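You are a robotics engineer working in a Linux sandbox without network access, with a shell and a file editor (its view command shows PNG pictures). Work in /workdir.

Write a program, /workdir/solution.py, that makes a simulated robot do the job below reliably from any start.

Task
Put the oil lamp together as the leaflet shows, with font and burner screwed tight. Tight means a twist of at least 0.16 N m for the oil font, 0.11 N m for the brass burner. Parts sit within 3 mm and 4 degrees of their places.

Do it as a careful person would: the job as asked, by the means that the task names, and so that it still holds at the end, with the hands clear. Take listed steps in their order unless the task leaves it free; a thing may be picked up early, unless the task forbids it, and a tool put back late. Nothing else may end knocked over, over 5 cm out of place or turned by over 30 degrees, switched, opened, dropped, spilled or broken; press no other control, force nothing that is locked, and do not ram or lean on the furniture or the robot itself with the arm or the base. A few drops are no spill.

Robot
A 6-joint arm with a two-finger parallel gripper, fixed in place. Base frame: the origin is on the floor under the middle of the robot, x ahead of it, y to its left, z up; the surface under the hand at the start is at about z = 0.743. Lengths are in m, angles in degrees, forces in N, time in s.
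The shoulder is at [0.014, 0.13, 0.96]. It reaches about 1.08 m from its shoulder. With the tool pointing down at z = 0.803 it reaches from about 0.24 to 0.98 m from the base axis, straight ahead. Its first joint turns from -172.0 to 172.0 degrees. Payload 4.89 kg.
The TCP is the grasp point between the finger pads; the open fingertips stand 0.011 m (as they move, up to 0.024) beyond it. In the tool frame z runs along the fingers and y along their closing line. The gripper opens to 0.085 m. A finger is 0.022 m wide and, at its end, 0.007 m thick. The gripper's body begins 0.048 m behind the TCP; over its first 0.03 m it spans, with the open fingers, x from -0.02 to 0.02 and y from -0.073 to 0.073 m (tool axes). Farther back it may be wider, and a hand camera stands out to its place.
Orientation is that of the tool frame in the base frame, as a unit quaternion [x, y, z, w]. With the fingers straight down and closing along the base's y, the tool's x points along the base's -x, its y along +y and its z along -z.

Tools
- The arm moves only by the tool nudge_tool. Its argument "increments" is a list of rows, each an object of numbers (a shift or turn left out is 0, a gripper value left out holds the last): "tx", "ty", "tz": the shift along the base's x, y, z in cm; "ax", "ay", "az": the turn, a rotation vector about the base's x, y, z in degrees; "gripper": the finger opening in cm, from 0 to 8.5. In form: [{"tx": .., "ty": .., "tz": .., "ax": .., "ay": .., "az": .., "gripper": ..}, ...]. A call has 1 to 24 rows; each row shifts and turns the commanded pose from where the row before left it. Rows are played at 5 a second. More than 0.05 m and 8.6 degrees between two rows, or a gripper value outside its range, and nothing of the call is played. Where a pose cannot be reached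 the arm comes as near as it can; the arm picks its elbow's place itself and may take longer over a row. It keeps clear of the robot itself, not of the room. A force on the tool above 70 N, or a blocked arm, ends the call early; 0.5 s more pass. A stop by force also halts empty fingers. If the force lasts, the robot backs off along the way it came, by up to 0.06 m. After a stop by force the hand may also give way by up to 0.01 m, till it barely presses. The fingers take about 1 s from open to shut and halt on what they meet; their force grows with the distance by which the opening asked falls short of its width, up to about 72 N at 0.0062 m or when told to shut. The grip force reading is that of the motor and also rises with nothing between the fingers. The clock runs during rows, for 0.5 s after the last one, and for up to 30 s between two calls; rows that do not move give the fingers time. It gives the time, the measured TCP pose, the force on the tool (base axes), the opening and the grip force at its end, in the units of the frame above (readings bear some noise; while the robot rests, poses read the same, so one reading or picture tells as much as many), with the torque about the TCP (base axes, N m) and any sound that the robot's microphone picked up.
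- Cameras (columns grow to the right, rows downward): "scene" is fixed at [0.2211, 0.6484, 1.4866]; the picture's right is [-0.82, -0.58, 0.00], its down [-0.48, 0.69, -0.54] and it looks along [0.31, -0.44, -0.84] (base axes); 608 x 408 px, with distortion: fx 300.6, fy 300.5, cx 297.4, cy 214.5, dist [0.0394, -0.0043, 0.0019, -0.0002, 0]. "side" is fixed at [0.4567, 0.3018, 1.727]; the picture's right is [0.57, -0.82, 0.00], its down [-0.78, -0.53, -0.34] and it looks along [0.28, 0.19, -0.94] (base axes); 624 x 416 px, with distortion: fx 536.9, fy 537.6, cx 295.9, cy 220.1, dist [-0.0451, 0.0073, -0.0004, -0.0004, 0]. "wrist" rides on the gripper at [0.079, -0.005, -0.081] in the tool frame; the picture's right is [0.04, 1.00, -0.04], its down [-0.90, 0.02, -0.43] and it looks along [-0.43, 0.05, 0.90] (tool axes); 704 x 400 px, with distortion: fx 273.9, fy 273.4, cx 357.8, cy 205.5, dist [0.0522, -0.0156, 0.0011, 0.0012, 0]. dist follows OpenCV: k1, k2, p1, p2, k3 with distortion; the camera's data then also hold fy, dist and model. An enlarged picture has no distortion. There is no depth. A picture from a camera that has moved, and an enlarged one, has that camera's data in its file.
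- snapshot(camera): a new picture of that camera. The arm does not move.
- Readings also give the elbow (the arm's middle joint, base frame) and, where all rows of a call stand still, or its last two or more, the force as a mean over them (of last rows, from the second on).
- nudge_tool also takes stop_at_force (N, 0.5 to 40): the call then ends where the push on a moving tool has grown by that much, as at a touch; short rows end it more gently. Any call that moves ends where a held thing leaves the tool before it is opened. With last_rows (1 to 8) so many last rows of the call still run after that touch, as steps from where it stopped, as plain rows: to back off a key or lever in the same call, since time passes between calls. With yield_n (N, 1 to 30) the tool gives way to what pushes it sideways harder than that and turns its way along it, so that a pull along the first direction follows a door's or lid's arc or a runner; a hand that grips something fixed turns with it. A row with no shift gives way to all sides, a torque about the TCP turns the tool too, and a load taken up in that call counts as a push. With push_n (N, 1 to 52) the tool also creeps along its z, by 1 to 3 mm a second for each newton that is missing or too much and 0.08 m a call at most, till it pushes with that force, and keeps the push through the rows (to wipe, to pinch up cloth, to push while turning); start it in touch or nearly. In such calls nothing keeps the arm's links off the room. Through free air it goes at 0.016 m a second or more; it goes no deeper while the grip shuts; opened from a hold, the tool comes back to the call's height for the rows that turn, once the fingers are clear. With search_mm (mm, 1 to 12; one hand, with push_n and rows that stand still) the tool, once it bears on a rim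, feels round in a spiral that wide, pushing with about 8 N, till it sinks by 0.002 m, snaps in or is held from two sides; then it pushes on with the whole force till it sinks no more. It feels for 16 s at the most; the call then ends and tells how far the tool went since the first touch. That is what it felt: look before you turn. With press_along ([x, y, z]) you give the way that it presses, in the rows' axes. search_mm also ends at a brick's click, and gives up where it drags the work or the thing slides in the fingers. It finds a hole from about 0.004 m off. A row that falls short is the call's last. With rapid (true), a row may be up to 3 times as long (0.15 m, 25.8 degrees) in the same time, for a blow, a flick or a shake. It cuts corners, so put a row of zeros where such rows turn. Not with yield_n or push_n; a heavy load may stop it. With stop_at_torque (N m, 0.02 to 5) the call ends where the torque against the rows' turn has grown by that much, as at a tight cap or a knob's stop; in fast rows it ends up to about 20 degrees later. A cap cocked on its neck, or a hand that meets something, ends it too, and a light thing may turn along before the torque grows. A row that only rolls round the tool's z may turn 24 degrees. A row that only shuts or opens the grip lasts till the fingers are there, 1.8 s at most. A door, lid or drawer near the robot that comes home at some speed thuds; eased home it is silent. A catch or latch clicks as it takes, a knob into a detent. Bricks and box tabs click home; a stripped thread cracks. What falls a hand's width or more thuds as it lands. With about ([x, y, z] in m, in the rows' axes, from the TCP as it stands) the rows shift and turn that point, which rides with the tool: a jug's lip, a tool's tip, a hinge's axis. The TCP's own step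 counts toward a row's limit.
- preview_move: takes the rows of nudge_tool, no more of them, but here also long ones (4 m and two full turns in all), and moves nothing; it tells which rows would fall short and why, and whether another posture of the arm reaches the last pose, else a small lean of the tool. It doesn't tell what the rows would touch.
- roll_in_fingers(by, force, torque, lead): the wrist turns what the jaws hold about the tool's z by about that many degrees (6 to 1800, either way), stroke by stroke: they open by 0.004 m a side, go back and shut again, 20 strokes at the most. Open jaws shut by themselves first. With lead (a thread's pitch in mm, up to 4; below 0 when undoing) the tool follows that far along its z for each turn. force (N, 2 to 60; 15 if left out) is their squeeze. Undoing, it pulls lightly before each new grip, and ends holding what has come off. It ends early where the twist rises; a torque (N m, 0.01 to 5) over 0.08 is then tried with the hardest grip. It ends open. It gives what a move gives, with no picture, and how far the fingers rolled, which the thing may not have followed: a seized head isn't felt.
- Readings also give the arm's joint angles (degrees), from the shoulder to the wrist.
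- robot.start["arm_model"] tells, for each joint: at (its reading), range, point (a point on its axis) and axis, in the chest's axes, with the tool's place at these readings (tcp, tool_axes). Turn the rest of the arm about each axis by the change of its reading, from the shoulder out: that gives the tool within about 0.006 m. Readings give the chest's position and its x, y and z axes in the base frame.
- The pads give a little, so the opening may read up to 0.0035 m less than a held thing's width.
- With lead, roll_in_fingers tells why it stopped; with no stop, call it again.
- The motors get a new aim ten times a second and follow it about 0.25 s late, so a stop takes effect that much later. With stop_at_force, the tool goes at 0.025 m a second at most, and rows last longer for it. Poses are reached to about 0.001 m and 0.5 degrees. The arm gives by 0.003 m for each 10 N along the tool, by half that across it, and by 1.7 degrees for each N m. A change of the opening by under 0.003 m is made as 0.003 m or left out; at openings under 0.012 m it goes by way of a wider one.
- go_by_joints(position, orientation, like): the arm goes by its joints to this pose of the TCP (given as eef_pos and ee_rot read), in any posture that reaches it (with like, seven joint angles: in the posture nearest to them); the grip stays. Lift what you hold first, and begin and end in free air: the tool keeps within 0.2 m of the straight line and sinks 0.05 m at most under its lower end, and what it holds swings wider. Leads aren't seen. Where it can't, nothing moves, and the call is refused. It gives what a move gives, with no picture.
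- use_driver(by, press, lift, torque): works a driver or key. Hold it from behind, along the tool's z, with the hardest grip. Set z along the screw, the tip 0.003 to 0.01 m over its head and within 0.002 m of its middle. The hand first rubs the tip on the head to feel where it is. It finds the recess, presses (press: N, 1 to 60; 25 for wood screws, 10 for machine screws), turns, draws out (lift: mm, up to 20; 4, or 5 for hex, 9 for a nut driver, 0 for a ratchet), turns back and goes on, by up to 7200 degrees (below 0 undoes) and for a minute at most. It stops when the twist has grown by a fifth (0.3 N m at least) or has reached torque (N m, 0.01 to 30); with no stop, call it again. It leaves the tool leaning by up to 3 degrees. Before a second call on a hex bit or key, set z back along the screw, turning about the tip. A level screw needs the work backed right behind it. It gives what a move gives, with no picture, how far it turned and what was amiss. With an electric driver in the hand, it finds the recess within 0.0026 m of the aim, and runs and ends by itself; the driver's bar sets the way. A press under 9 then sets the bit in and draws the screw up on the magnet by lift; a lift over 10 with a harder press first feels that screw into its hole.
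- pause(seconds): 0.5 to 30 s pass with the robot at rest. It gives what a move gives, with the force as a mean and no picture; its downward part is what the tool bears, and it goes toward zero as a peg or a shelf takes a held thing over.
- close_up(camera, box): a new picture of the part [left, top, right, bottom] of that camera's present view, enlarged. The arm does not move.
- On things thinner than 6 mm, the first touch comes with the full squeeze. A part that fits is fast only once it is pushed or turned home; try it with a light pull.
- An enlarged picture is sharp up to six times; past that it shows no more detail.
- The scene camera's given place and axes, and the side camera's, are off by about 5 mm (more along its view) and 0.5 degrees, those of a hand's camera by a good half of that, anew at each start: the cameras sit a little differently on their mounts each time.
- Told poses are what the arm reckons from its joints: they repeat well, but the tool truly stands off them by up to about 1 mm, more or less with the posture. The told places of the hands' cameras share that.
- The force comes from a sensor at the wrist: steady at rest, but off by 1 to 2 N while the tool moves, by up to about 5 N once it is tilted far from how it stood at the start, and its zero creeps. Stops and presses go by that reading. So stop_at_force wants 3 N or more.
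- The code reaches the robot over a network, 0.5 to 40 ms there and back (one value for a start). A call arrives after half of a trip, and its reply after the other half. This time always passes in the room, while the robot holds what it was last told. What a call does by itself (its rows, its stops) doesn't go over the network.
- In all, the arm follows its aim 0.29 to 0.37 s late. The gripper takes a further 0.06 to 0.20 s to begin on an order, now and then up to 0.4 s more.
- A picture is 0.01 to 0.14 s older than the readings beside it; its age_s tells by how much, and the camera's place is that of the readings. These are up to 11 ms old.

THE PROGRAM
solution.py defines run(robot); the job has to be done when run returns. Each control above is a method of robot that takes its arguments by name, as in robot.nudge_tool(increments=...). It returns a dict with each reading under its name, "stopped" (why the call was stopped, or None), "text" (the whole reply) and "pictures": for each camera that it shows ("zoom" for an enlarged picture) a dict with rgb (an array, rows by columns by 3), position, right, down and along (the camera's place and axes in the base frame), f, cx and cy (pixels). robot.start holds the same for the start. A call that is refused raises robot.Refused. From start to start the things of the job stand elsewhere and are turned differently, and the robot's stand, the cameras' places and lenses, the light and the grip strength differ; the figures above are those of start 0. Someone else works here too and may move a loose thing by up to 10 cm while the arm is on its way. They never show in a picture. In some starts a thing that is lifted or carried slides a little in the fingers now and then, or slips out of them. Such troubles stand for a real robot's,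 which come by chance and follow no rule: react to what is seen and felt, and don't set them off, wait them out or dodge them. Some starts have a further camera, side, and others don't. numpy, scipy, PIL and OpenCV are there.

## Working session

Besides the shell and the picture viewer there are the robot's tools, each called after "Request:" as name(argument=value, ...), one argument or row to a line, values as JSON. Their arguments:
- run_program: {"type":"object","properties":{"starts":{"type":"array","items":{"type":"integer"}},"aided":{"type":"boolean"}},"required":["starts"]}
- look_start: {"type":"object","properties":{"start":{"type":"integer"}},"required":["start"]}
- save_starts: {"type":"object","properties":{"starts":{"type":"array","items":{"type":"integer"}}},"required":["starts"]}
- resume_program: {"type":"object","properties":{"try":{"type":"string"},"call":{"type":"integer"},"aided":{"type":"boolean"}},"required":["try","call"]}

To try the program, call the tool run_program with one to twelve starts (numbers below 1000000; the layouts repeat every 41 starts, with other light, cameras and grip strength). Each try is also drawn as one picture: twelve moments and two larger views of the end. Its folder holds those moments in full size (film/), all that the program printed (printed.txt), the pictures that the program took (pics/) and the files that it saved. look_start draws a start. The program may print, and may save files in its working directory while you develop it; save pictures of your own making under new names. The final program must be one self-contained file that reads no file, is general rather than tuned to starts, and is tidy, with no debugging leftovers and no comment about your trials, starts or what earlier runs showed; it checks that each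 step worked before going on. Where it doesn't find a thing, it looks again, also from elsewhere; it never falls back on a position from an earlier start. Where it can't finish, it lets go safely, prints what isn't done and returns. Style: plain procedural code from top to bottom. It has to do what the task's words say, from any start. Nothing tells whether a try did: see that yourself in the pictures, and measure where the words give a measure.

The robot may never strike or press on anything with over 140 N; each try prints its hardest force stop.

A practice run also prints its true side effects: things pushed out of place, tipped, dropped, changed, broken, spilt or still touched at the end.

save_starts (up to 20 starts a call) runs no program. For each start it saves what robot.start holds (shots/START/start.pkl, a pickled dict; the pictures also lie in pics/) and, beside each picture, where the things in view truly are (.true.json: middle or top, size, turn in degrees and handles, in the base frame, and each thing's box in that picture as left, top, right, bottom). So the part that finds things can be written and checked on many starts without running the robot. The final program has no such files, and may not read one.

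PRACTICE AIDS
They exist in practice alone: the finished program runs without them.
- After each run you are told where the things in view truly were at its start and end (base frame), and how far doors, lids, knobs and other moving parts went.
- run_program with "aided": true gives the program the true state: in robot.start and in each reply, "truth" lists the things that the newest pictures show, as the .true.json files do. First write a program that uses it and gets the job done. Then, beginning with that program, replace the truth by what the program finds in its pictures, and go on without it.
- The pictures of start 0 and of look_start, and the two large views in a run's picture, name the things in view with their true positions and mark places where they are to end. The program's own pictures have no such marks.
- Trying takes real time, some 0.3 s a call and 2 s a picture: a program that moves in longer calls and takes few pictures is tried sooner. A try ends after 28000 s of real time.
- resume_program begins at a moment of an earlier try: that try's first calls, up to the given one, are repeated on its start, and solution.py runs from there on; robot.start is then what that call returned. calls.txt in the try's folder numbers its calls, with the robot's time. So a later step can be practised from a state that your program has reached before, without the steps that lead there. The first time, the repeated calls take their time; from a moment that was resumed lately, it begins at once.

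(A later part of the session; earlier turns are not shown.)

```bash
cd /workdir; cat src/b_geom.py src/c_arm.py src/h_look.py
```

```text
# ---------------------------------------------------------------- geometry

def unit(v):
    v = np.asarray(v, float)
    return v / (np.linalg.norm(v, axis=-1, keepdims=True) + 1e-12)


def heading(degrees):
    return np.array([np.cos(np.radians(degrees)), np.sin(np.radians(degrees)), 0.0])


def bearing(v):
    return np.degrees(np.arctan2(v[1], v[0]))


def angle(a, b):
    return np.degrees(np.arccos(np.clip(unit(a) @ unit(b), -1, 1)))


def frame(origin, z=UP, x=(0.8, 0.6, 0.01)):
    """The pose at origin with this z axis, and its x axis as near to x as can be."""
    z = unit(z)
    x = unit(np.asarray(x) - z * (z @ np.asarray(x)))
    pose = np.eye(4)
    pose[:3] = np.column_stack([x, np.cross(z, x), z, origin])
    return pose


def motion(shift=(0, 0, 0), turn=(0, 0, 0)):
    pose = np.eye(4)
    pose[:3, :3] = cv2.Rodrigues(np.radians(np.asarray(turn, float)))[0]
    pose[:3, 3] = shift
    return pose


def shifted(pose, by):
    return motion(by) @ pose


def inverse(pose):
    return np.linalg.inv(pose)


def apply(pose, points):
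    return np.asarray(points, float) @ pose[:3, :3].T + pose[:3, 3]


def on_axis(pose, height_mm):
    return pose[:3, 3] + pose[:3, 2] * height_mm * MM * state["scale"]


def tilt(pose):
    return angle(pose[:3, 2], UP)


# ---------------------------------------------------------------- shapes of the parts and of the hand

def revolve(radius, height, azimuth):
    return np.stack(np.broadcast_arrays(radius * np.cos(azimuth), radius * np.sin(azimuth), height), -1)


@lru_cache
def extent(name):
    """Height of a part's middle, and the radius of the ball round it that holds the part, in mm."""
    section = np.array(SECTIONS[name], float)
    centre = (section[:, 1].min() + section[:, 1].max()) / 2
    return centre, np.hypot(section[:, 0], section[:, 1] - centre).max()


def middle(name, pose):
    return on_axis(pose, extent(name)[0])


def seat_of(name):
    """The pose of a part in its place on the lamp."""
    base, height = SEATS[name][:2]
    return frame(on_axis(state["things"][base], height))


def note_pose(name, pose):
    """Note where a part is. The parts that are fitted on the foot go with it."""
    state["things"][name] = pose
    if name == "foot":
        for fitted in state["done"][1:]:
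            state["things"][fitted] = seat_of(fitted)


def apart(name, pose, other):
    return np.linalg.norm(middle(name, pose) - middle(name, other))


def moved(name, pose, other):
    """How far the ends of a part's axis lie apart in the two poses, at the most."""
    return max(np.linalg.norm(on_axis(pose, height) - on_axis(other, height)) for height in (0, 2 * extent(name)[0]))


@lru_cache
def distance_table(name):
    """Signed distance from the section in mm, on a grid of 0.2 mm that starts 40 mm under the part."""
    solid = np.zeros((1050, 500), np.uint8)
    cv2.fillPoly(solid, [np.round((np.array(SECTIONS[name]) + [0, 40]) * 5).astype(np.int32)], 1)
    return (cv2.distanceTransform(1 - solid, cv2.DIST_L2, 5) - cv2.distanceTransform(solid, cv2.DIST_L2, 5)) / 5


def section_distance(name, points_mm):
    table = distance_table(name)
    row, column = (points_mm[..., 2] + 40) * 5, np.hypot(points_mm[..., 0], points_mm[..., 1]) * 5
    i, j = np.clip(row, 0, table.shape[0] - 1), np.minimum(column, table.shape[1] - 1)
    return table[np.rint(i).astype(int), np.rint(j).astype(int)] + np.hypot(row - i, column - j) / 5


def to_part(pose, points):
    return (points - pose[:3, 3]) @ pose[:3, :3] / (MM * state["scale"])


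def from_part(pose, points_mm):
    return apply(pose, points_mm * MM * state["scale"])


@lru_cache
def skin(name, spacing):
    """Samples of the circles at the section's corners, and of the section's sides."""
    section = np.array(SECTIONS[name], float)
    along = unit(np.roll(section, -1, 0) - section)
    circles, sides = [], []
    for i, (radius, height) in enumerate(section):
        before, after, following = along[i - 1], along[i], section[(i + 1) % len(section)]
        if radius > 0:
            azimuth = np.linspace(0, 2 * np.pi, int(2 * np.pi * radius / spacing) + 2, endpoint=False) + i
            bend = np.degrees(np.arctan2(before[0] * after[1] - before[1] * after[0], before @ after))
            circles.append(np.column_stack([revolve(radius, height, azimuth), revolve(1, 0, azimuth + np.pi / 2),
                                            revolve(before[1], -before[0], azimuth),
                                            revolve(after[1], -after[0], azimuth), np.full(len(azimuth), bend)]))
        count = int(np.linalg.norm(following - section[i]) / spacing + 0.5)
        if abs(after[1]) > 0.05 and radius + following[0] > 0:
            sides += [[*(section[i] + (following - section[i]) * (k + 0.5) / count), *after] for k in range(count)]
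    return np.vstack(circles), np.array(sides)


def part_points(name, pose):
    return from_part(pose, skin(name, 6.0)[0][:, :3])


def hidden_by(name, points_mm, eye_mm):
    """Which of the points the part hides from the eye, all in the part's frame."""
    centre, radius = extent(name)
    rays = unit(eye_mm - points_mm)
    nearest = np.sum(([0, 0, centre] - points_mm) * rays, 1)
    near = np.linalg.norm(points_mm + rays * np.maximum(nearest, 0)[:, None] - [0, 0, centre], axis=1) < radius
    steps = np.maximum(nearest[near, None] + np.arange(-radius, radius, 1.0), 1.0)
    depth = section_distance(name, points_mm[near, None] + rays[near, None] * steps[..., None])
    near[near] = (depth < -0.45).any(1)
    return near


def outline(name, pose, eye, spacing):
    """Points (mm) and tangents, in the part's frame, of the creases and contours that show from the eye."""
    circles, sides = skin(name, spacing)
    eye = to_part(pose, eye)
    sight = eye - circles[:, :3]
    first, second = np.sum(circles[:, 6:9] * sight, 1) > 0, np.sum(circles[:, 9:12] * sight, 1) > 0
    glass = name == "chimney"
    contour = (first != second) & ((circles[:, 12] > 0) | glass)
    crease = (abs(circles[:, 12]) > 42) & (first | second | glass)
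    shown = contour | crease
    points, tangents = [circles[shown, :3]], [circles[shown, 3:6]]
    cosine = (sides[:, 0] - sides[:, 2] / sides[:, 3] * (sides[:, 1] - eye[2])) / (np.hypot(*eye[:2]) + 1e-9)
    grazed = sides[abs(cosine) < 1]
    for sign in (-1, 1):
        azimuth = np.arctan2(eye[1], eye[0]) + sign * np.arccos(cosine[abs(cosine) < 1])
        points.append(revolve(grazed[:, 0], grazed[:, 1], azimuth))
        tangents.append(revolve(grazed[:, 2], grazed[:, 3], azimuth))
    points, tangents = np.vstack(points), np.vstack(tangents)
    seen = np.full(len(points), True) if glass else ~hidden_by(name, points, eye)
    return points[seen], tangents[seen]


def fingertip(width):
    """How far the fingertips stand beyond the TCP at this opening."""
    return np.sqrt(0.0572 ** 2 - (width / 2 - 0.0055) ** 2) - 0.0326


def hand_blocks(width):
    """The hand as blocks of 2 x 2 x 2 corners in the tool frame. The first six are pads, finger backs and knuckles."""
    y, tip = width / 2 / MM, fingertip(width) / MM
    fingers = [(11, (y, y + 7, tip), (y, y + 7, tip - 38)),
               (8, (y + 7, y + 13, tip - 7), (y + 7, y + 14, tip - 38)),
               (18, (y + 3, y + 16, tip - 39), (y + 1, y + 34, tip - 47)),
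               (19, (y + 1, y + 34, tip - 47), (8, 73, -78))]
    body = [((-20, 20), (-25, 25, -48), (-42, 42, -78)),
            ((-58, 40), (-42, 42, -83), (-42, 42, -140)),
            ((62, 108), (-24, 20, -76), (-24, 20, -115))]
    blocks = [((-x, x), *[(side * a, side * b, z) for a, b, z in ends]) for x, *ends in fingers for side in (-1, 1)]
    return np.array([[[[(x, y, z) for x in xs] for y in ys] for *ys, z in ends] for xs, *ends in blocks + body]) * MM


@lru_cache
def hand_points(width_mm):
    """Points over the hand's surface, closest together on the fingers."""
    points = []
    for index, block in enumerate(hand_blocks(width_mm * MM)):
        counts = [int(np.linalg.norm(np.diff(block, axis=k), axis=-1).max() / (0.006 if index < 4 else 0.014)) + 2
                  for k in range(3)]
        grid = np.array(list(itertools.product(*[np.linspace(0, 1, n) for n in counts])))
        grid = grid[((grid == 0) | (grid == 1)).any(1)]
        weights = np.stack([1 - grid, grid], -1)
        points.append(np.einsum("ni,nj,nk,ijkc->nc", weights[:, 0], weights[:, 1], weights[:, 2], block))
    return np.vstack(points)


# ---------------------------------------------------------------- the arm

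def read_arm(start):
    """Link lengths from the arm model, and the wrist camera's told place on the hand."""
    model = start["arm_model"]
    point, axis = np.array(model["point"]), np.array(model["axis"])
    state["shoulder"] = point[0] + start["chest position"]
    state["upper"] = np.linalg.norm(np.cross(point[3] - point[1], axis[1]))
    state["fore"] = np.linalg.norm(np.cross(point[4] - point[3], axis[1]))
    state["aside"] = (point[5] - point[0]) @ axis[1]
    state["link"] = abs((point[6] - point[5]) @ axis[5])
    state["hand"] = (np.array(model["tcp"]) - point[5]) @ axis[6]
    note(start)
    state["lens"] = start["pictures"]["wrist"]
    state["mount"] = inverse(state["tool"]) @ camera_pose(state["lens"])


def wrist_axes(position, z):
    """The wrist's centre, the normal of the arm's plane and the direction of the wrist link."""
    wrist = position - z * state["hand"]
    out = wrist - state["shoulder"]
    normal = heading(bearing(out) - np.degrees(np.arcsin(min(1, state["aside"] / np.hypot(*out[:2])))) + 90)
    return wrist, normal, unit(np.cross(z, normal))


def how_far_out(points):
    return np.linalg.norm((points - state["shoulder"])[..., :2], axis=-1)


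def roll_of(tool):
    """The angle of the last joint at this tool pose."""
    link = wrist_axes(tool[:3, 3], tool[:3, 2])[2]
    return np.degrees(np.arctan2(tool[:3, 1] @ link, -tool[:3, 0] @ link))


def tool_pose(position, z, roll):
    z = unit(z)
    return frame(position, z, -wrist_axes(position, z)[2]) @ motion(turn=(0, 0, roll))


def arm_points(tool, spare):
    """Points along the forearm and the wrist with its housings, or None where the pose is out of easy reach."""
    wrist, normal, link = wrist_axes(tool[:3, 3], tool[:3, 2])
    knuckle = wrist - link * state["link"]
    end = knuckle - normal * state["aside"]
    out = end - state["shoulder"]
    span, upper, fore = np.linalg.norm(out), state["upper"], state["fore"]
    if span > upper + fore - spare or out @ np.cross(normal, UP) < 0.2 or abs(tool[:3, 2] @ normal) > 0.94 - 5 * spare:
        return None
    along = (span ** 2 + upper ** 2 - fore ** 2) / (2 * span)
    elbow = state["shoulder"] + unit(out) * along + np.cross(unit(out), normal) * np.sqrt(upper ** 2 - along ** 2)
    forearm = np.linspace(end, elbow, 8)
    hand = apply(tool, [(0.09, 0, -0.1), (0, 0, -0.1), (0, 0, 0)])
    gap = np.linalg.norm(hand[:, None] - forearm, axis=-1).min()
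    bend = np.degrees(np.arctan2(np.cross(link, end - elbow) @ normal, link @ (end - elbow)))
    if gap < 0.11 + min(2.5 * spare, 0.02) or not -150 < bend < 179 - 500 * spare:
        return None
    housings = [wrist + tool[:3, 2] * 0.06, wrist - tool[:3, 2] * 0.06, knuckle - link * 0.04, knuckle - link * 0.08,
                (knuckle + end) / 2, end + unit(end - elbow) * 0.05]
    return np.vstack([housings, np.linspace(wrist, knuckle, 3), forearm])


def note(reply):
    state["tool"] = np.eye(4)
    state["tool"][:3] = np.column_stack([Rotation.from_quat(reply["ee_rot"]).as_matrix(), reply["eef_pos"]])
    state["width"] = reply["width"]
    return reply


def row(start, end):
    shift = (end[:3, 3] - start[:3, 3]) * 100
    turn = Rotation.from_matrix(end[:3, :3] @ start[:3, :3].T).as_rotvec(degrees=True)
    return dict(zip(("tx", "ty", "tz", "ax", "ay", "az"), map(float, [*shift, *turn])))


def between(start, end, step=0.04, turn=7.5):
    """Tool poses from start to end on a straight line, with the last joint kept inside its range."""
    rolls = roll_of(start), roll_of(end)
    count = 1
    while True:
        poses = [tool_pose(start[:3, 3] * (1 - t) + end[:3, 3] * t, start[:3, 2] * (1 - t) + end[:3, 2] * t,
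                           rolls[0] * (1 - t) + rolls[1] * t) for t in np.linspace(0, 1, count + 1)]
        rows = np.array([list(row(a, b).values()) for a, b in zip(poses, poses[1:])])
        excess = np.max(np.linalg.norm(rows.reshape(-1, 2, 3), axis=2) / [100 * step, turn])
        if excess <= 1:
            return poses[1:]
        count = max(count + 1, int(count * excess))


# ---------------------------------------------------------------- looking

def find_board(pictures):
    """Look from high up toward where the first pictures show green felt, then to both sides, till the board shows."""
    hints = sorted((felt_patch(make_view(picture, camera == "wrist")) for camera, picture in pictures.items()),
                   key=lambda patch: patch[0])
    places = [board[:3, 3] for misfit, board in hints if misfit < 0.4]
    ahead = bearing(pictures["wrist"]["position"])
    places += [heading(ahead + turn) * 0.8 + UP * TOLD_TABLE_HEIGHT for turn in (0, 35, -35)]
    slide(within_reach(shifted(state["tool"], UP * (TOLD_TABLE_HEIGHT + 0.34 - state["tool"][2, 3]))), 0.04)
    for place in places:
        for _ in range(2):
            play(between(state["tool"], within_reach(viewpoint(place, 0.56, bearing(place), 62))), 2)
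            misfit, board = felt_patch(snapshot())
            log("board", misfit, place, None if board is None else board[:3, 3])
            if misfit > 0.3:
                break
            if misfit < 0.2 and np.linalg.norm(board[:3, 3] - place) < 0.1:
                return board
            place = board[:3, 3]
    raise Mishap("the parts board is nowhere to be seen")


def survey():
    """Pictures of the board and the table round it from six places, which are other ones each time."""
    centre, views = state["board"][:3, 3], []
    ahead = bearing(centre) + (0, 8, -8, 20, -20)[state["surveys"] % 5]
    state["surveys"] += 1
    cameras = [(-0.36, 0.05, 0.5, 0, 65), (-0.17, 0.2, 0.4, -20, 64), (-0.04, 0.1, 0.38, 0, 61),
               (-0.04, -0.12, 0.38, 0, 61), (-0.17, -0.22, 0.4, 20, 64), (-0.3, -0.12, 0.44, 0, 69)]
    for *place, azimuth, elevation in cameras:
        tool = within_reach(viewpoint(apply(frame(centre, UP, heading(ahead)), place), 0, ahead + azimuth, elevation))
        travel(tool if clearance(tool, 0.085) > 0.02 else within_reach(shifted(tool, UP * 0.07)))
        if state["width"] < 0.08:
            grip(0.085)
        views.append(snapshot())
    return views


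def close_ups(name, directions, nearest=0.21):
    """Close-ups of a thing from about these azimuths and elevations, with the hand over all loose parts."""
    point, views = middle(name, state["things"][name]), []
    options = sorted(itertools.product(np.arange(nearest, 0.52, 0.03), (0, -8, 8, -16, -24), (0, -70, 70, -140, 140)),
                     key=lambda option: option[0] / 0.05 + abs(option[1]) / 8 + abs(option[2]) / 50)
    for azimuth, elevation in directions:
        for distance, steeper, spin in options:
            tool = viewpoint(point, distance, bearing(point - state["shoulder"]) + azimuth, elevation + steeper, spin)
            height = apply(tool, hand_points(round(state["width"] / MM)))[:, 2].min() - state["board"][2, 3]
            if height > OVER_LOOSE_PARTS and clearance(tool, state["width"]) > 0.04 and route(tool):
                travel(tool)
                views.append(close_up(point[None], extent(name)[1] * MM + 0.01))
                break
    return views


def calibrate():
    """Find the parts' size and the error of the wrist camera's mount from near and far close-ups all round the foot."""
    views = close_ups("foot", [(-100, 64), (0, 64), (100, 64)])
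    views += close_ups("foot", [(70, 65), (0, 45), (-50, 60)], 0.42)
    before = state["scale"], state["mount_error"]
    foot, share = fit("foot", state["things"]["foot"], views, (8, 6, *FINE_REACHES), calibrate=True)
    log("calibrate", round(share, 2), state["scale"], state["mount_error"], foot[:3, 3], len(views))
    if share < LEAST_SHARE["foot"]:
        state["scale"], state["mount_error"] = before
        return False
    state["calibrated"] = True
    grip(0.05)
    for roll in 120, 0, -120:
        tool = tool_pose(on_axis(foot, 115), -UP, roll)
        if clearance(tool, state["width"]) > 0.02:
            travel(tool)
            views.append(close_up(part_points("foot", foot), 0.008))
    state["things"]["foot"] = fit("foot", foot, views, FINE_REACHES[2:], calibrate=True)[0]
    log("calibrate", state["scale"], state["mount_error"], state["things"]["foot"][:3, 3], len(views), keep("foot", views))
    return True


def locate(name):
    """Measure a part's pose from close-ups, anew if they show it lying otherwise. Tells whether it was found."""
    things = state["things"]
    for _ in range(2):
        views = close_ups(name, [(-45, 60), (0, 78), (45, 48)])
        pose, share = best_fit(name, things[name], views)
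        log("locate", name, round(share, 2), middle(name, pose), "tilt %.1f" % tilt(pose), "moved %.4f" % moved(name, pose, state["things"][name]), len(views), keep(name, views))
        if share > LEAST_SHARE[name]:
            note_pose(name, pose)
            return True
        pose = search_near(name, middle(name, things[name]), views)
        if pose is None:
            break
        note_pose(name, pose)
    return False


def find(name, views):
    """Search the pictures for a part, and check the likely places from close by, last of all its place on the lamp."""
    on_lamp = [seat_of(name)] if name in SEATS and SEATS[name][0] in state["things"] else []
    for pose in itertools.chain(search(name, views), on_lamp):
        note_pose(name, pose)
        if locate(name) if state["calibrated"] else calibrate():
            return
        del state["things"][name]


def measure_room(views, scales):
    measure_board(views, scales)
    state["leaflet"] = find_leaflet(views)
    state["things"].update(find_rests(views))
    log("room", state["board"][:3, 3], bearing(state["board"][:3, 0]), state["leaflet"][0][:3, 3], state["leaflet"][1])


def find_missing():
    """Look over the table for all parts whose place is not known. The foot comes first, as the gauge for the camera."""
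    views = survey()
    log("survey", keep("survey", views))
    if not state["calibrated"]:
        measure_room(views, np.arange(0.88, 1.08, 0.004))
        find("foot", views)
        if "foot" not in state["things"]:
            raise Mishap("the foot is nowhere to be seen")
    measure_room(views, [state["scale"]])
    for name in RESTING_TILTS:
        if name not in state["things"]:
            find(name, views)


def glance(name, guess):
    """A part's pose from one close-up where the hand is, or None if it is not near the guess."""
    view = close_up(part_points(name, guess), 0.01)
    pose, share = best_fit(name, guess, [view], stiffness=0.3, margin=0.08)
    log("glance", name, round(share, 2), "moved %.4f" % moved(name, pose, guess), (inverse(state["tool"]) @ pose)[:3, 2:].T.ravel(), keep(name, [view]))
    return pose if share > 0.75 * LEAST_SHARE[name] else None
```

```bash
cd /workdir; ls runs/033_start99861 runs/033_start99861/film; sed -n 150,165p runs/033_start99861/log.txt | cut -c1-200; grep -n "87 N" runs/033_start99861/calls.txt | head -3; cat dev/sheet.py; cat dev/common.py; sed -n 240,312p runs/033_start428733/log.txt | cut -c1-220
```

```text
runs/033_start99861:
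calls.txt
film
film.png
k001.pkl
k002.pkl
k003.pkl
k004.pkl
k005.pkl
k006.pkl
k007.pkl
k008.pkl
k009.pkl
k010.pkl
k011.pkl
k012.pkl
k013.pkl
k014.pkl
k015.pkl
k016.pkl
k017.pkl
k018.pkl
k019.pkl
k020.pkl
k021.pkl
k022.pkl
k023.pkl
k024.pkl
k025.pkl
k026.pkl
k027.pkl
k028.pkl
k029.pkl
k030.pkl
k031.pkl
k032.pkl
k033.pkl
k034.pkl
k035.pkl
k036.pkl
k037.pkl
k038.pkl
k039.pkl
k040.pkl
k041.pkl
k042.pkl
k043.pkl
k044.pkl
k045.pkl
k046.pkl
k047.pkl
k048.pkl
k049.pkl
k050.pkl
k051.pkl
log.txt
pics
printed.txt
solution.py

runs/033_start99861/film:
00_0s.png
01_44s.png
02_66s.png
03_150s.png
04_220s.png
05_276s.png
06_347s.png
07_412s.png
08_526s.png
09_661s.png
10_788s.png
11_947s.png
    17 {} t486 c192 p[0.7735 0.5335 0.9281] F[-1.9  1.  -0.3] T[-0.15 -0.28 -0.04] w0.0099 g0.0 j6 38.5 stops so far: 1, the hardest at 87 N
    10 {} t489 c192 p[0.8063 0.5213 0.9329] F[-0.9  0.1 -0.7] T[-0.01 -0.14 -0.04] w0.0099 g0.1 j6 -10.0 stops so far: 1, the hardest at 87 N
    10 {} t491 c192 p[0.802  0.4507 0.9162] F[-0.2 -0.3 -1.5] T[ 0.13 -0.03 -0.03] w0.0099 g0.0 j6 -63.4 stops so far: 1, the hardest at 87 N
locate chimney 0.47 [0.815  0.5263 0.7555] tilt 95.2 moved 0.0002 3 k023
    14 {} t499 c197 p[0.4793 0.705  0.9242] F[-2.   1.  -1.1] T[-0.11 -0.3  -0.07] w0.0099 g0.1 j6 37.4 stops so far: 1, the hardest at 87 N
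    10 {} t502 c197 p[0.5163 0.7276 0.9245] F[-0.4  1.2  0.5] T[-0.18 -0.06  0.01] w0.0099 g0.1 j6 -10.2 stops so far: 1, the hardest at 87 N
    11 {} t505 c197 p[0.5162 0.6554 0.916 ] F[ 0.   0.1 -0.6] T[ 0.02  0.01 -0.03] w0.0099 g0.0 j6 -63.9 stops so far: 1, the hardest at 87 N
locate shade 0.66 [0.5054 0.7101 0.7771] tilt 0.1 moved 0.0004 3 k024
over seat font [0.  0.2] 0.5 0.2
    2 {} t517 c207 p[0.5162 0.6553 0.9159] F[ 0.8  0.1 -1.5] T[0.09 0.14 0.  ] w0.0490 g0.1 j6 -64.0 stops so far: 1, the hardest at 87 N
    16 {} t520 c207 p[0.4892 0.476  0.896 ] F[-0.8 -0.3  0.5] T[ 0.05 -0.12 -0.01] w0.0490 g0.1 j6 -160.2 stops so far: 1, the hardest at 87 N
    11 {'stop_at_force': 8} t523 c207 p[0.4894 0.4761 0.851 ] F[-0.4 -0.2  0.9] T[ 0.03 -0.06 -0.01] w0.0490 g0.0 j6 -159.9 stops so far: 1, the hardest at 87 N
    2 {} t525 c207 p[0.4894 0.476  0.8511] F[-0.1 -0.7  0.9] T[ 0.03 -0.03  0.  ] w0.0347 g88.2 j6 -159.9 stops so far: 1, the hardest at 87 N
    24 {'push_n': 4, 'stop_at_torque': 0.1} t526 c207 p[0.4894 0.4761 0.8511] F[-0.7  0.   0.9] T[ 0.03 -0.1  -0.15] w0.0347 g87.9 j6 -158.6 stops so far: 1, the hardest at 87 N stopped in row 2: the 
    2 {} t528 c207 p[0.4894 0.4761 0.8511] F[-0.3  0.   0.1] T[ 0.   -0.04  0.  ] w0.0493 g0.0 j6 -158.6 stops so far: 1, the hardest at 87 N
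    18 {} t532 c207 p[0.4891 0.4762 0.8543] F[-0.7  0.3  0.4] T[-0.04 -0.08 -0.01] w0.0493 g0.2 j6 -160.1 stops so far: 1, the hardest at 87 N
import sys,glob,cv2,numpy as np
run,a,b=sys.argv[1],int(sys.argv[2]),int(sys.argv[3]); S=int(sys.argv[4]) if len(sys.argv)>4 else 200
F=[f for f in sorted(glob.glob(f'/workdir/runs/{run}/pics/*.png'),key=lambda f:int(f.split('/')[-1].split('_')[0])) if a<=int(f.split('/')[-1].split('_')[0])<=b]
T=[]
for f in F:
    im=cv2.imread(f); k=S/max(im.shape[:2]); im=cv2.resize(im,None,fx=k,fy=k,interpolation=cv2.INTER_AREA); t=cv2.resize(im,(S,int(S*.57)))
    cv2.putText(t,f.split('/')[-1].split('_')[0],(2,14),0,.5,(0,255,255),2); T.append(t)
n=1600//S
T+=[np.zeros_like(T[0])]*(-len(T)%n)
cv2.imwrite('/tmp/sheet.png',np.vstack([np.hstack(T[i:i+n]) for i in range(0,len(T),n)]))


import pickle,os,time
np.set_printoptions(precision=4,suppress=True,linewidth=200)
_n=[0]
def log(*a):
    with open('log.txt','a') as f: print(*a,file=f)
def brief(r):
    extra=[l for l in r['text'].split('\n') if l.split(':')[0] not in ('time_s','eef_pos','ee_rot','ft_force','wrist_torque','width','finger_force','joint angles','elbow','chest position','chest axes','mean force',"joints allow a turn about the tool's z of")]
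    return f"t{r['time_s']:.0f} c{time.process_time():.0f} p{np.array(r['eef_pos'])} F{np.round(r['ft_force'],1)} T{np.round(r['wrist_torque'],3)} w{r['width']:.4f} g{r['finger_force']} j6 {r['joint angles'][-1]} {' '.join(extra)[:150]}"
def slim(v): return {k:v[k] for k in ('lens','told','on_hand','tool')}|{'rgb':cv2.imencode('.png',v['rgb'])[1],'free':np.packbits(v['free'],-1)}
def keep(name,views):
    _n[0]+=1; tag=f'k{_n[0]:03d}'
    pickle.dump(dict(state={k:v for k,v in state.items() if k not in('robot','lens')},name=name,views=[slim(v) for v in views]),open(tag+'.pkl','wb')); return tag
    3 {'push_n': 4.0} t704 c316 p[0.7266 0.4101 0.8885] F[-0.6  0.1  4.9] T[-0.1   0.03  0.13] w0.0489 g59.3 j6 -158.3 
    3 {'push_n': 4.3} t705 c316 p[0.7266 0.4101 0.8885] F[-0.7  0.3  5. ] T[-0.12  0.02  0.12] w0.0489 g59.1 j6 -157.0 
    3 {'push_n': 4.6} t706 c316 p[0.7266 0.4101 0.8885] F[0.1 0.4 3.5] T[-0.09  0.05  0.11] w0.0489 g58.3 j6 -155.7 
    3 {'push_n': 4.9} t707 c316 p[0.7266 0.4101 0.8885] F[-0.3  0.6  5.2] T[-0.14  0.05  0.13] w0.0489 g59.3 j6 -154.1 
    3 {'push_n': 5.2} t708 c316 p[0.7266 0.4101 0.8885] F[-0.4  0.5  4.6] T[-0.15  0.05  0.21] w0.0489 g59.0 j6 -152.6 
    3 {'push_n': 5.5} t710 c316 p[0.7267 0.4101 0.8887] F[-0.5  0.2  4.9] T[-0.13  0.05  0.42] w0.0483 g58.2 j6 -151.6 
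    2 {} t712 c316 p[0.7266 0.4101 0.8887] F[-0.2  0.8  0.5] T[-0.11  0.01  0.01] w0.0651 g0.1 j6 -151.7 
    6 {} t713 c316 p[0.7264 0.4099 0.9309] F[0.2 0.9 0.2] T[-0.12  0.06 -0.02] w0.0651 g0.1 j6 -150.6 
    24 {} t719 c316 p[0.713  0.4125 0.965 ] F[0.3 0.7 0.2] T[-0.08  0.08 -0.03] w0.0651 g0.1 j6 20.1 
    4 {} t720 c316 p[0.7121 0.4128 0.9652] F[0.5 0.7 0.4] T[-0.09  0.11 -0.03] w0.0651 g0.1 j6 34.9 
    10 {} t723 c316 p[0.745  0.4205 0.9633] F[-0.2  0.8  0.5] T[-0.14 -0.01  0.01] w0.0651 g0.1 j6 -11.6 
    11 {} t726 c316 p[0.7174 0.3725 0.9592] F[-0.1  0.3  1.5] T[-0.15  0.05  0.01] w0.0651 g0.0 j6 -65.0 
locate burner 0.62 [0.7274 0.41   0.8437] tilt 0.4 moved 0.0040 3 k032
over seat burner [ 0.1 -0.1] -0.1 0.4
over seat dome [ 200.8 -116. ] -118.5 0.3
plan dome 16 ('pitch 20 lean 20 roll 3', (np.float64(0.03182403530773952), np.float64(0.04782403530773952))) k033
    2 {} t741 c330 p[0.7175 0.3724 0.9592] F[0.  0.3 1.6] T[-0.13  0.05  0.01] w0.0481 g0.0 j6 -65.0 
    15 {} t745 c330 p[0.9294 0.4319 0.8138] F[0.5 0.4 0.8] T[-0.08  0.14 -0.03] w0.0481 g0.0 j6 3.2 
glance dome 0.92 moved 0.0008 [-0.3402  0.0005 -0.9403  0.0044 -0.0001  0.0737] k034
    11 {'stop_at_force': 8} t747 c331 p[0.9302 0.4317 0.8108] F[-0.2  0.5  3. ] T[-0.18  0.31 -0.06] w0.0481 g0.0 j6 3.2 stopped in row 4: the force on the tool changed by as much as was asked; the commanded pose now lie
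MISHAP the hand touched something on its way to the dome k035
    5 {} t749 c331 p[0.9297 0.4316 0.811 ] F[-0.4  0.5  3.5] T[-0.19  0.35 -0.07] w0.0481 g0.1 j6 3.3 
    2 {} t750 c331 p[0.9292 0.4314 0.8105] F[-0.4  0.9  2.5] T[-0.22  0.27 -0.08] w0.0572 g0.0 j6 3.3 
    3 {} t752 c331 p[0.9293 0.4315 0.8107] F[-0.1  0.7  2.4] T[-0.19  0.29 -0.05] w0.0572 g0.1 j6 3.3 
    12 {} t755 c331 p[0.7124 0.4135 0.9601] F[0.4 0.7 0.4] T[-0.1   0.1  -0.03] w0.0572 g0.0 j6 34.6 
    10 {} t757 c331 p[0.7466 0.4217 0.9596] F[-0.3  0.6  0.5] T[-0.11 -0.02  0.03] w0.0572 g0.1 j6 -11.3 
    11 {} t760 c331 p[0.7186 0.371  0.9552] F[-0.2  0.2  1.1] T[-0.11  0.02  0.01] w0.0572 g0.1 j6 -65.2 
locate burner 0.6 [0.7275 0.4102 0.8437] tilt 0.3 moved 0.0004 3 k036
over seat burner [0.3 0. ] -0.1 0.3
    18 {} t773 c339 p[0.8841 0.4581 0.9156] F[0.3 0.5 0.5] T[-0.08  0.09 -0.03] w0.0572 g0.1 j6 38.9 
    9 {} t775 c339 p[0.9292 0.3797 0.9192] F[-0.2  0.2  1.2] T[-0.11  0.03 -0.01] w0.0572 g0.0 j6 50.1 
    18 {} t779 c339 p[0.9233 0.3617 0.9109] F[-0.2 -0.2  1.4] T[-0.07  0.03  0.  ] w0.0572 g0.0 j6 -62.2 
locate dome 0.76 [0.9494 0.4368 0.7546] tilt 0.3 moved 0.0002 3 k037
    14 {} t786 c342 p[0.6921 0.5292 0.9235] F[0.3 0.3 0.8] T[-0.05  0.08 -0.02] w0.0572 g0.1 j6 36.2 
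    10 {} t788 c342 p[0.7191 0.5216 0.9264] F[0.1 0.9 0.4] T[-0.12  0.09 -0.01] w0.0572 g0.1 j6 -11.7 
    10 {} t791 c342 p[0.713  0.4465 0.9362] F[0.1 0.  0.9] T[-0.08  0.07  0.02] w0.0572 g0.1 j6 -65.9 
locate shade 0.64 [0.7229 0.5257 0.7806] tilt 0.1 moved 0.0004 3 k038
    15 {} t804 c351 p[0.5076 0.3291 1.1689] F[0.3 0.  0.6] T[-0.03  0.11  0.02] w0.0572 g0.0 j6 -21.0 
    2 {} t805 c351 p[0.5076 0.3291 1.169 ] F[0.3 0.  0.6] T[-0.01  0.09  0.02] w0.0853 g0.0 j6 -21.0 
    11 {} t808 c351 p[0.5737 0.5417 1.071 ] F[0.4 0.5 0.7] T[-0.1   0.09 -0.01] w0.0853 g0.2 j6 14.1 
    7 {} t810 c351 p[0.7247 0.5761 1.0556] F[0.2 0.3 0.9] T[-0.1   0.09  0.  ] w0.0853 g0.1 j6 -10.3 
    9 {} t812 c351 p[0.8478 0.3987 1.0562] F[0.3 0.6 0.6] T[-0.11  0.12 -0.02] w0.0853 g0.1 j6 -25.2 
    7 {} t815 c352 p[0.8059 0.2633 1.0711] F[0.4 0.6 0.9] T[-0.12  0.09  0.01] w0.0853 g0.0 j6 -54.1 
    7 {} t817 c352 p[0.6596 0.2341 1.1033] F[0.6 0.7 0.6] T[-0.1   0.12  0.01] w0.0853 g0.0 j6 -33.7 
survey k039
room [0.7528 0.468  0.742 ] 47.9356689453125 [0.8082 0.7255 0.734 ] 0.22
  candidate chimney 0.2 [0.8483 0.3933 0.802 ] 0 0.2
    16 {} t850 c412 p[0.8332 0.3984 0.9188] F[0.5 0.4 1. ] T[-0.04  0.12 -0.01] w0.0853 g0.2 j6 35.4 
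    10 {} t853 c412 p[0.8528 0.3951 0.92  ] F[0.  0.5 0.8] T[-0.09  0.05  0.  ] w0.0853 g0.0 j6 -11.0 
    10 {} t856 c412 p[0.8363 0.3563 0.9135] F[ 0.  -0.3  1.5] T[-0.07  0.06  0.04] w0.0853 g0.0 j6 -62.0 
locate chimney 0.35 [0.8474 0.393  0.8045] tilt 0.2 moved 0.0027 3 k040
over seat dome [ 200.7 -115.9] -118.7 0.3
plan dome 6 ('pitch 20 lean 20 roll -28', (np.float64(0.03182403530773952), np.float64(0.04782403530773952))) k041
    2 {} t863 c418 p[0.8362 0.3564 0.9135] F[ 0.  -0.2  1.4] T[-0.08  0.07  0.04] w0.0481 g0.1 j6 -62.0 
    9 {} t866 c418 p[0.934  0.4214 0.8136] F[0.3 0.1 1.2] T[-0.1   0.13  0.01] w0.0481 g0.0 j6 -28.8 
glance dome 0.9 moved 0.0007 [-0.3393  0.0007 -0.9407  0.0032  0.0001  0.074 ] k042
    11 {'stop_at_force': 8} t869 c419 p[0.9455 0.4335 0.7717] F[ 0.4 -0.1  1.2] T[-0.06  0.12  0.02] w0.0481 g0.1 j6 -28.2 
    3 {} t871 c419 p[0.9457 0.4319 0.7709] F[0.4 0.3 1.8] T[-0.12  0.15  0.01] w0.0481 g0.0 j6 -28.3 
    3 {} t872 c419 p[0.9453 0.4331 0.7724] F[-0.1  0.2  1. ] T[-0.09  0.06 -0.01] w0.0481 g0.0 j6 -28.2 
    3 {} t873 c419 p[0.9453 0.4333 0.7713] F[0.6 0.3 0.9] T[-0.09  0.15  0.02] w0.0481 g0.1 j6 -28.2 
    2 {} t875 c419 p[0.9453 0.4333 0.7714] F[0.5 0.1 1.3] T[-0.07  0.16  0.04] w0.0313 g62.1 j6 -28.2 
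    7 {} t877 c419 p[0.9455 0.4333 0.8063] F[0.5 0.5 0.4] T[-0.1   0.12 -0.01] w0.0313 g61.7 j6 -28.2 
glance dome 0.95 moved 0.0011 [-0.3473  0.     -0.9377  0.004   0.0001  0.0288] k043
    16 {} t882 c420 p[0.7222 0.4062 0.9178] F[1.1 0.4 0.8] T[-0.08  0.23  0.01] w0.0305 g61.9 j6 -5.7 
glance dome 0.9 moved 0.0006 [-0.3646  0.0015 -0.9311  0.004   0.0004  0.0283] k044
    3 {} t884 c421 p[0.7216 0.4076 0.9178] F[0.6 0.1 0.7] T[-0.05  0.14  0.01] w0.0305 g61.8 j6 -5.6 
    3 {} t885 c421 p[0.7217 0.4065 0.9171] F[0.7 0.6 0.8] T[-0.12  0.18 -0.01] w0.0305 g61.6 j6 -5.7 
    3 {} t886 c421 p[0.7219 0.4062 0.9184] F[0.6 0.2 0.8] T[-0.06  0.18 -0.01] w0.0305 g61.9 j6 -5.7 
    2 {'stop_at_force': 5} t887 c421 p[0.7216 0.4077 0.9113] F[0.8 0.1 1. ] T[-0.04  0.19  0.02] w0.0305 g61.5 j6 -5.6 
    23 {'stop_at_force': 5} t892 c421 p[0.7223 0.4076 0.8949] F[2.2 0.1 2. ] T[-0.08  0.14  0.  ] w0.0305 g61.5 j6 -5.6 stopped in row 18: the force on the tool changed by as much as was asked; the commanded pose now lie
down dome 0 -0.0048 [0.0006 0.001 ]
  rise dome 0.006 -0.0008
    6 {} t893 c421 p[0.7215 0.4074 0.9006] F[0.6 0.2 0.5] T[-0.07  0.15 -0.01] w0.0305 g61.2 j6 -5.6 
```

```bash
cd /workdir; grep -v "^    " runs/033_start428733/log.txt | sed -n 1,45p | cut -c1-220; cat src/f_find.py
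```

```text
board 0.011343348160866684 [0.7447 0.4651 0.751 ] [0.7484 0.4706 0.751 ]
survey k001
room [0.7498 0.4706 0.749 ] 47.9356689453125 [0.8076 0.7249 0.741 ] 0.22
  candidate foot 0.48 [0.667  0.3909 0.7715] 0 0.37
calibrate 0.51 0.9649924545927597 [-0.002  -0.0021  0.005   0.0698 -0.0536 -0.0114] [0.6682 0.3897 0.7436] 6
calibrate 0.964364706295137 [-0.0017 -0.0024  0.0054  0.0845 -0.0852 -0.1541] [0.6682 0.3896 0.7432] 9 k002
room [0.7521 0.4686 0.742 ] 47.9356689453125 [0.8098 0.7229 0.734 ] 0.22
  candidate shade 0.54 [0.7227 0.5249 0.7803] 0 0.37
locate shade 0.66 [0.7227 0.5255 0.7805] tilt 0.2 moved 0.0009 3 k003
  candidate font 0.54 [0.5356 0.5613 0.7733] 3 0.37
locate font 0.66 [0.5355 0.5629 0.7756] tilt 0.1 moved 0.0036 3 k004
  candidate burner 0.54 [0.8287 0.2629 0.7716] 2 0.37
locate burner 0.58 [0.8274 0.2624 0.7732] tilt 0.1 moved 0.0027 3 k005
  candidate dome 0.39 [0.9507 0.4367 0.7467] 171 0.37
locate dome 0.35 [0.9493 0.4365 0.7458] tilt 178.2 moved 0.0027 3 k006
  near dome 0.78 0.37 True
locate dome 0.75 [0.9494 0.4368 0.7549] tilt 0.3 moved 0.0003 3 k007
  candidate chimney 0.21 [ 0.7472 -0.1282  0.7975] 174 0.2
locate chimney 0.02 [ 0.7464 -0.1281  0.7975] tilt 174.0 moved 0.0012 3 k008
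  near chimney 0.12 0.08 True
  candidate chimney 0.19 [0.6146 0.0083 0.7542] 92 0.2
locate chimney 0.11 [ 0.6128 -0.0005  0.7542] tilt 92.4 moved 0.0095 3 k009
  near chimney 0.13 0.09 True
  candidate chimney 0.18 [0.6511 0.9516 0.7526] 95 0.2
locate chimney 0.05 [0.6522 0.9511 0.7537] tilt 93.8 moved 0.0027 3 k010
  near chimney 0.09 0.1 False
  candidate chimney 0.18 [ 0.6532 -0.0368  0.7518] 96 0.2
locate chimney 0.09 [ 0.6478 -0.0331  0.748 ] tilt 111.8 moved 0.0207 3 k011
  near chimney 0.11 0.11 False
  candidate chimney 0.18 [ 0.6392 -0.0176  0.7544] 94 0.2
locate chimney 0.12 [ 0.6352 -0.023   0.7444] tilt 96.1 moved 0.0136 3 k012
  near chimney 0.15 0.1 True
  candidate chimney 0.17 [ 0.6599 -0.0415  0.7531] 95 0.2
locate chimney 0.11 [ 0.6559 -0.0387  0.7351] tilt 95.3 moved 0.0192 3 k013
  near chimney 0.1 0.08 True
locate chimney 0.1 [0.8229 0.2555 0.8502] tilt 13.1 moved 0.0208 3 k014
  near chimney 0.2 0.08 True
plan foot 26 ('pitch 0 lean 0 roll -5', (np.float64(0.03876746119306452), np.float64(0.05476746119306452))) k015
glance foot 0.63 moved 0.0004 [ 0.0044  0.0048 -1.      0.0006  0.0001  0.0937] k016
glance foot 0.6 moved 0.0008 [ 0.0003 -0.0006 -1.     -0.0003  0.0004  0.0509] k017
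glance foot 0.61 moved 0.0007 [-0.0017  0.0007 -1.      0.0002 -0.      0.0509] k018
glance foot 0.6 moved 0.0023 [-0.0019 -0.0001 -1.      0.0002  0.0001  0.0532] k019
down foot 0 0.0011 [-0.0001 -0.0007]
  rise foot 0.0 0.0111
locate foot 0.52 [0.7271 0.4101 0.7666] tilt 0.2 moved 0.0006 3 k020


# ---------------------------------------------------------------- finding things

def plane_grid(origin, forward, sideways, step):
    """Points of a level plane, in rows along the x axis of origin and columns along its y axis."""
    x, y = np.meshgrid(np.arange(*forward, step), np.arange(*sideways, step), indexing="ij")
    return apply(origin, np.stack([x, y, 0 * x], -1))


def plane_colours(views, grid):
    """Log colours of the grid's points in each view, masked where the view does not show them."""
    layers = []
    for view in views:
        pixels = project(view, grid)
        layers.append(np.ma.array(np.log(sample(view["rgb"], pixels) + 10.0),
                                  mask=np.repeat(~in_sight(view, pixels)[..., None], 3, -1)))
    return np.ma.stack(layers)


def felt_patch(view):
    """The green patch most like the board: how far its size is off, and its frame with x away from the robot."""
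    grid = plane_grid(motion(UP * (TOLD_TABLE_HEIGHT + BOARD_THICKNESS)), (-0.6, 1.3), (-1.3, 1.3), 0.005)
    red, green, blue = plane_colours([view], grid)[0].filled(0).transpose(2, 0, 1)
    greenness = np.minimum(green - red, 2 * green - red - blue - 0.05) * (green > blue - 0.08)
    best = np.inf, None
    for least in 0.02, 0.05, 0.1, 0.16, 0.23:
        felt = cv2.morphologyEx(cv2.medianBlur(np.uint8(greenness > least), 3), cv2.MORPH_OPEN, np.ones((3, 3)))
        _, labels, stats, _ = cv2.connectedComponentsWithStats(cv2.morphologyEx(felt, cv2.MORPH_CLOSE, np.ones((5, 5))))
        for label in np.flatnonzero(stats[1:, 4] > 200) + 1:
            centre, size, turn = cv2.minAreaRect(np.float32(grid[labels == label][:, :2]))
            cover = stats[label, 4] * 0.005 ** 2 / np.prod(size)
            misfit = abs(np.sort(size)[::-1] / FELT_SIZE - 0.97).max() + max(0, 0.6 - cover)
            forward = heading(turn + 90 * (size[0] > size[1]))
            if misfit < best[0] and np.hypot(*centre) < 1.05:
                best = misfit, frame([*centre, grid[0, 0, 2]], UP, forward * np.sign(forward[:2] @ centre))
    return best


def measure_board(views, scales):
    """The board's height, at which the views agree best, then its frame and scale from the rim of its felt."""
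    def agreement(rise):
        grid = plane_grid(shifted(state["board"], UP * rise), (-0.15, 0.15), (-0.27, 0.27), 0.002)
        red = plane_colours(views, grid)[..., 0]
        detail = np.array([layer - cv2.GaussianBlur(layer, (0, 0), 3) for layer in red.data]).clip(0, 0.3) * ~red.mask
        return np.sum(detail.sum(0) ** 2 - (detail ** 2).sum(0))

    board = shifted(state["board"], UP * max(np.arange(-0.03, 0.03, 0.001), key=agreement))
    fits = []
    for turn in np.arange(-8, 8.1, 0.5):
        turned = board @ motion(turn=(0, 0, turn))
        colours = np.ma.median(plane_colours(views, plane_grid(turned, (-0.2, 0.2), (-0.32, 0.32), 0.002)), 0).filled(0)
        wood = cv2.GaussianBlur(1.3 * colours[..., 0] - colours[..., 1], (0, 0), 1)
        across = np.gradient(wood, axis=0)[:, 50:270].clip(-0.08, 0.08).mean(1)
        along = np.gradient(wood, axis=1)[45:155].clip(-0.08, 0.08).mean(0)
        for scale in scales:
            length, depth = np.rint(FELT_SIZE * scale / 0.002).astype(int)
            rows, columns = across[depth:] - across[:-depth], along[length:] - along[:-length]
            centre = (rows.argmax() + depth / 2) * 0.002 - 0.2, (columns.argmax() + length / 2) * 0.002 - 0.32, 0
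            fits.append((rows.max() + columns.max(), turned @ motion(centre), scale))
    _, state["board"], state["scale"] = max(fits, key=lambda entry: entry[0])


def blue_mask(view):
    """Where the picture shows something blue, which no part of the lamp is."""
    red, green, blue = np.log(cv2.blur(view["rgb"], (5, 5)) + 10.0).transpose(2, 0, 1)
    mask = cv2.erode(((blue > red + 0.35) & (blue > green)).astype(np.uint8), np.ones((5, 5)))
    return cv2.dilate(mask, np.ones((21, 21))) > 0


def brass_map(view):
    """How yellow and how glittering the picture is at each pixel, from 0 to 1."""
    _, green, blue = np.log(cv2.blur(view["rgb"], (3, 3)) + 10.0).transpose(2, 0, 1)
    light = tones(view)[..., 0]
    glitter = cv2.blur(abs(light - cv2.medianBlur(light, 5)), (7, 7))
    return np.interp(green - blue, (0.15, 0.4), (0, 1)) * np.interp(glitter, (0.012, 0.032), (0, 1))


def find_leaflet(views):
    """The frame at the middle of the leaflet's front edge, and half its width."""
    def warmth(grid):
        colours = np.ma.median(plane_colours(views, grid), 0)
        return colours[..., 0] - colours[..., 2]

    table = shifted(state["board"], -UP * BOARD_THICKNESS)
    wood = np.ma.median(warmth(plane_grid(table, (-0.3, -0.16), (-0.2, 0.2), 0.004)))
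    edges = [(0.8, *state["leaflet"])]
    for turn in range(-24, 25):
        origin = table @ motion(turn=(0, 0, turn))
        grid = plane_grid(origin, (0.1, 0.38), (-0.7, 0.7), 0.004)
        behind = warmth(grid).filled(wood)
        paper = np.float32((behind > -0.3) & (behind < 0.55 * wood))
        step = cv2.blur(paper[3:] + paper[2:-1] - paper[1:-2] - paper[:-3], (int(LEAFLET_WIDTH / 0.004), 1))
        edges.append((step.max(), frame(grid[1:].reshape(-1, 3)[step.argmax()], UP, origin[:3, 0]), LEAFLET_WIDTH / 2))
    return max(edges, key=lambda edge: edge[0])[1:]


def on_leaflet(points, margin):
    edge, half_width = state["leaflet"]
    behind, sideways, _ = apply(inverse(edge), points).T
    return (behind > -margin) & (abs(sideways) < half_width + margin)


def edge_maps(view):
    """How plainly an edge of each of eight directions lies near each pixel."""
    if "edges" not in view:
        image = cv2.GaussianBlur(tones(view), (0, 0), 0.8)
        down, right = np.gradient(image, axis=(0, 1))
        slopes = np.array([np.linalg.norm(right * np.cos(a) + down * np.sin(a), axis=-1)
                           for a in np.arange(8) * np.pi / 8], np.float32)
        strength = np.maximum(slopes - 1.7 * np.roll(slopes, 4, 0), 0)
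        maps = np.array([cv2.GaussianBlur(cv2.dilate(layer, np.ones((2, 2))), (0, 0), 0.8)
                         for layer in strength / (strength + 0.03)])
        view["edges"] = maps - maps.mean(0)
    return view["edges"]


def resting_pose(name, place, lean, azimuth):
    """The part leaning by so many degrees, with its middle over the place and its lowest point level with it."""
    radius, height = np.array(SECTIONS[name]).T
    sine, cosine = np.sin(np.radians(lean)), np.cos(np.radians(lean))
    axis = heading(azimuth) * sine + UP * cosine
    rise = -np.min((height - extent(name)[0]) * cosine - radius * sine)
    return frame(place + (UP * rise - axis * extent(name)[0]) * MM * state["scale"], axis)


def resting_turns(name):
    step = 10 if name == "chimney" else 20
    return [(lean, azimuth) for lean in RESTING_TILTS[name] for azimuth in range(0, 360, step if lean % 180 else 360)]


def match(name, pose, shifts, views, maps):
    """How well the part's outline meets edges in the views, for each shift of the pose."""
    total, count = np.zeros(len(shifts)), np.zeros(len(shifts))
    centre = middle(name, pose)
    for view, (edges, free) in zip(views, maps):
        moves = project(view, centre + shifts)
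        if in_sight(view, moves).any():
            _, pixels, normals = seen_outline(name, pose, dict(view, free=np.full((1, 1), True)), 5.0)
            direction = np.rint(np.arctan2(normals[:, 1], normals[:, 0]) / np.pi * 8).astype(int) % 8
            at = np.rint(pixels + (moves - project(view, centre))[:, None]).astype(int)
            index = at[..., 1].clip(0, free.shape[0] - 1) * free.shape[1] + at[..., 0].clip(0, free.shape[1] - 1)
            total += edges.take(index + direction * free.size).mean(1)
            count += free.take(index).mean(1)
    return total / (count + 0.7)


def best_shift(name, place, turn, shifts, views, maps):
    """The best match, with its pose, of the part resting so turned at these shifts from the place."""
    pose = resting_pose(name, place, *turn)
    scores = match(name, pose, shifts, views, maps) * ~on_leaflet(place + shifts, 0.015)
    return scores.max(), shifted(pose, shifts[scores.argmax()])


def other_things(name):
    return [(other, pose) for other, pose in state["things"].items() if other != name]


def lies_low(name, pose):
    """Whether the part's lowest point is about at the height of the table or of the board."""
    return -BOARD_THICKNESS - 0.006 < part_points(name, pose)[:, 2].min() - state["board"][2, 3] < 0.006


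def search_maps(name, view):
    """The signs of a part in a picture, and the pixels that neither known things nor the board's rim explain."""
    y, x = (FELT_SIZE / 2 + BOARD_RIM) * state["scale"]
    corners = project(view, apply(state["board"], [(x, y, 0), (x, -y, 0), (-x, -y, 0), (-x, y, 0)]))
    taken = cv2.polylines(np.uint8(~view["free"]), [np.int32(corners)], True, 1, 7)
    for other, pose in other_things(name):
        if other not in ("chimney", "post"):
            cv2.fillConvexPoly(taken, cv2.convexHull(np.int32(project(view, part_points(other, pose)))), 1)
    free = cv2.dilate(taken, np.ones((3, 3))) == 0
    signs = edge_maps(view) + np.float32(0.25 * brass_map(view) if name == "burner" else 0)
    return signs * (free & ~blue_mask(view)), free


def search(name, views):
    """Yields likely poses of a loose part anywhere round the board, trying the likeliest places first."""
    maps = [search_maps(name, view) for view in views]
    board_axes = frame((0, 0, 0), UP, state["board"][:3, 0])
    shifts = plane_grid(board_axes, (-0.03, 0.031), (-0.03, 0.031), 0.003).reshape(-1, 3)
    tiles = plane_grid(shifted(state["board"], -UP * 0.002), (-0.42, 0.31), (-0.42, 0.43), 0.06).reshape(-1, 3)
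    tiles = tiles[~on_leaflet(tiles, -0.02)]
    tiles[off_board(tiles) > 0.02, 2] -= 0.006

    def best_in(tile, turn):
        return best_shift(name, tile, turn, shifts, views, maps)

    def variety(tile):
        levels = []
        for view, (signs, free) in zip(views, maps):
            pixels = project(view, tile + UP * 0.02 + shifts * 1.6)
            column, line = pixels.astype(int).clip(0, np.array(free.shape)[::-1] - 1).T
            if free[line, column].mean() > 0.3:
                levels.append(np.sort(np.maximum(signs[:, line, column] - 0.15, 0).mean(1))[2])
        return np.median(levels) if levels else 0

    promise = np.array([(best_in(tile, (0, 0))[0], variety(tile)) for tile in tiles])
    tiles = tiles[list(dict.fromkeys(np.argsort(-promise, axis=0).ravel()))]
    found, tried = [], []
    for batch, least, quota in (tiles[:6], 0.37, 2), (tiles[6:30], 0.33, 3), (tiles[30:], 0.2, 6):
        hits, kept = [best_in(tile, turn) for tile in batch for turn in resting_turns(name)], []
        for _, pose in sorted(hits, key=lambda hit: -hit[0]):
            alike = sum(apart(name, pose, other) < 0.03 for other in kept)
            if len(kept) < 10 and alike < (7 if name == "burner" else 4):
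                kept.append(pose)
        for guess in kept:
            pose, share = fit(name, guess, views, (6, 5, 4, 3, 2, 2), other_things(name), stiffness=0.05)
            if lies_low(name, pose):
                found.append((match(name, pose, np.zeros((1, 3)), views, maps)[0] + 0.3 * min(share, 0.4), pose))
        for score, pose in sorted(found, key=lambda hit: -hit[0]):
            plain = score > least * (0.7 if name == "chimney" else 1)
            if plain and len(tried) < quota and all(moved(name, pose, other) > 0.008 for other in tried):
                log("  candidate", name, round(score, 2), middle(name, pose), round(tilt(pose)), least)
                tried.append(pose)
                yield pose


def search_near(name, point, views):
    """The pose of a loose part that lies any way round within a few cm of the point in close-ups, or None."""
    small = [shrunk(view, point) for view in views]
    maps = [search_maps(name, view) for view in small]
    shifts = plane_grid(np.eye(4), (-0.04, 0.041), (-0.04, 0.041), 0.002).reshape(-1, 3)
    place = np.array([*point[:2], state["board"][2, 3] - BOARD_THICKNESS * (off_board(point) > 0)])
    hits = [best_shift(name, place, turn, shifts, small, maps) for turn in resting_turns(name)]
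    hits.sort(key=lambda hit: -hit[0])
    fits = [fit(name, guess, views, FINE_REACHES, other_things(name)) for _, guess in hits[:8]]
    pose, share = max(fits, key=lambda entry: entry[1])
    plain = match(name, pose, np.zeros((1, 3)), small, maps)[0] > 0.12
    log("  near", name, round(share, 2), match(name, pose, np.zeros((1, 3)), small, maps)[0].round(2), lies_low(name, pose))
    return pose if plain and share > LEAST_SHARE[name] and lies_low(name, pose) else None


def find_rests(views):
    """The wooden rests that belong to the board, with the board whichever way round shows them best."""
    maps = [(edge_maps(view), view["free"]) for view in views]
    ways = [{name: frame(from_part(state["board"], sign * np.array(place))) for name, place in RESTS.items()}
            for sign in (1, -1)]
    return max(ways, key=lambda way: sum(match(*rest, np.zeros((1, 3)), views, maps)[0] for rest in way.items()))
```

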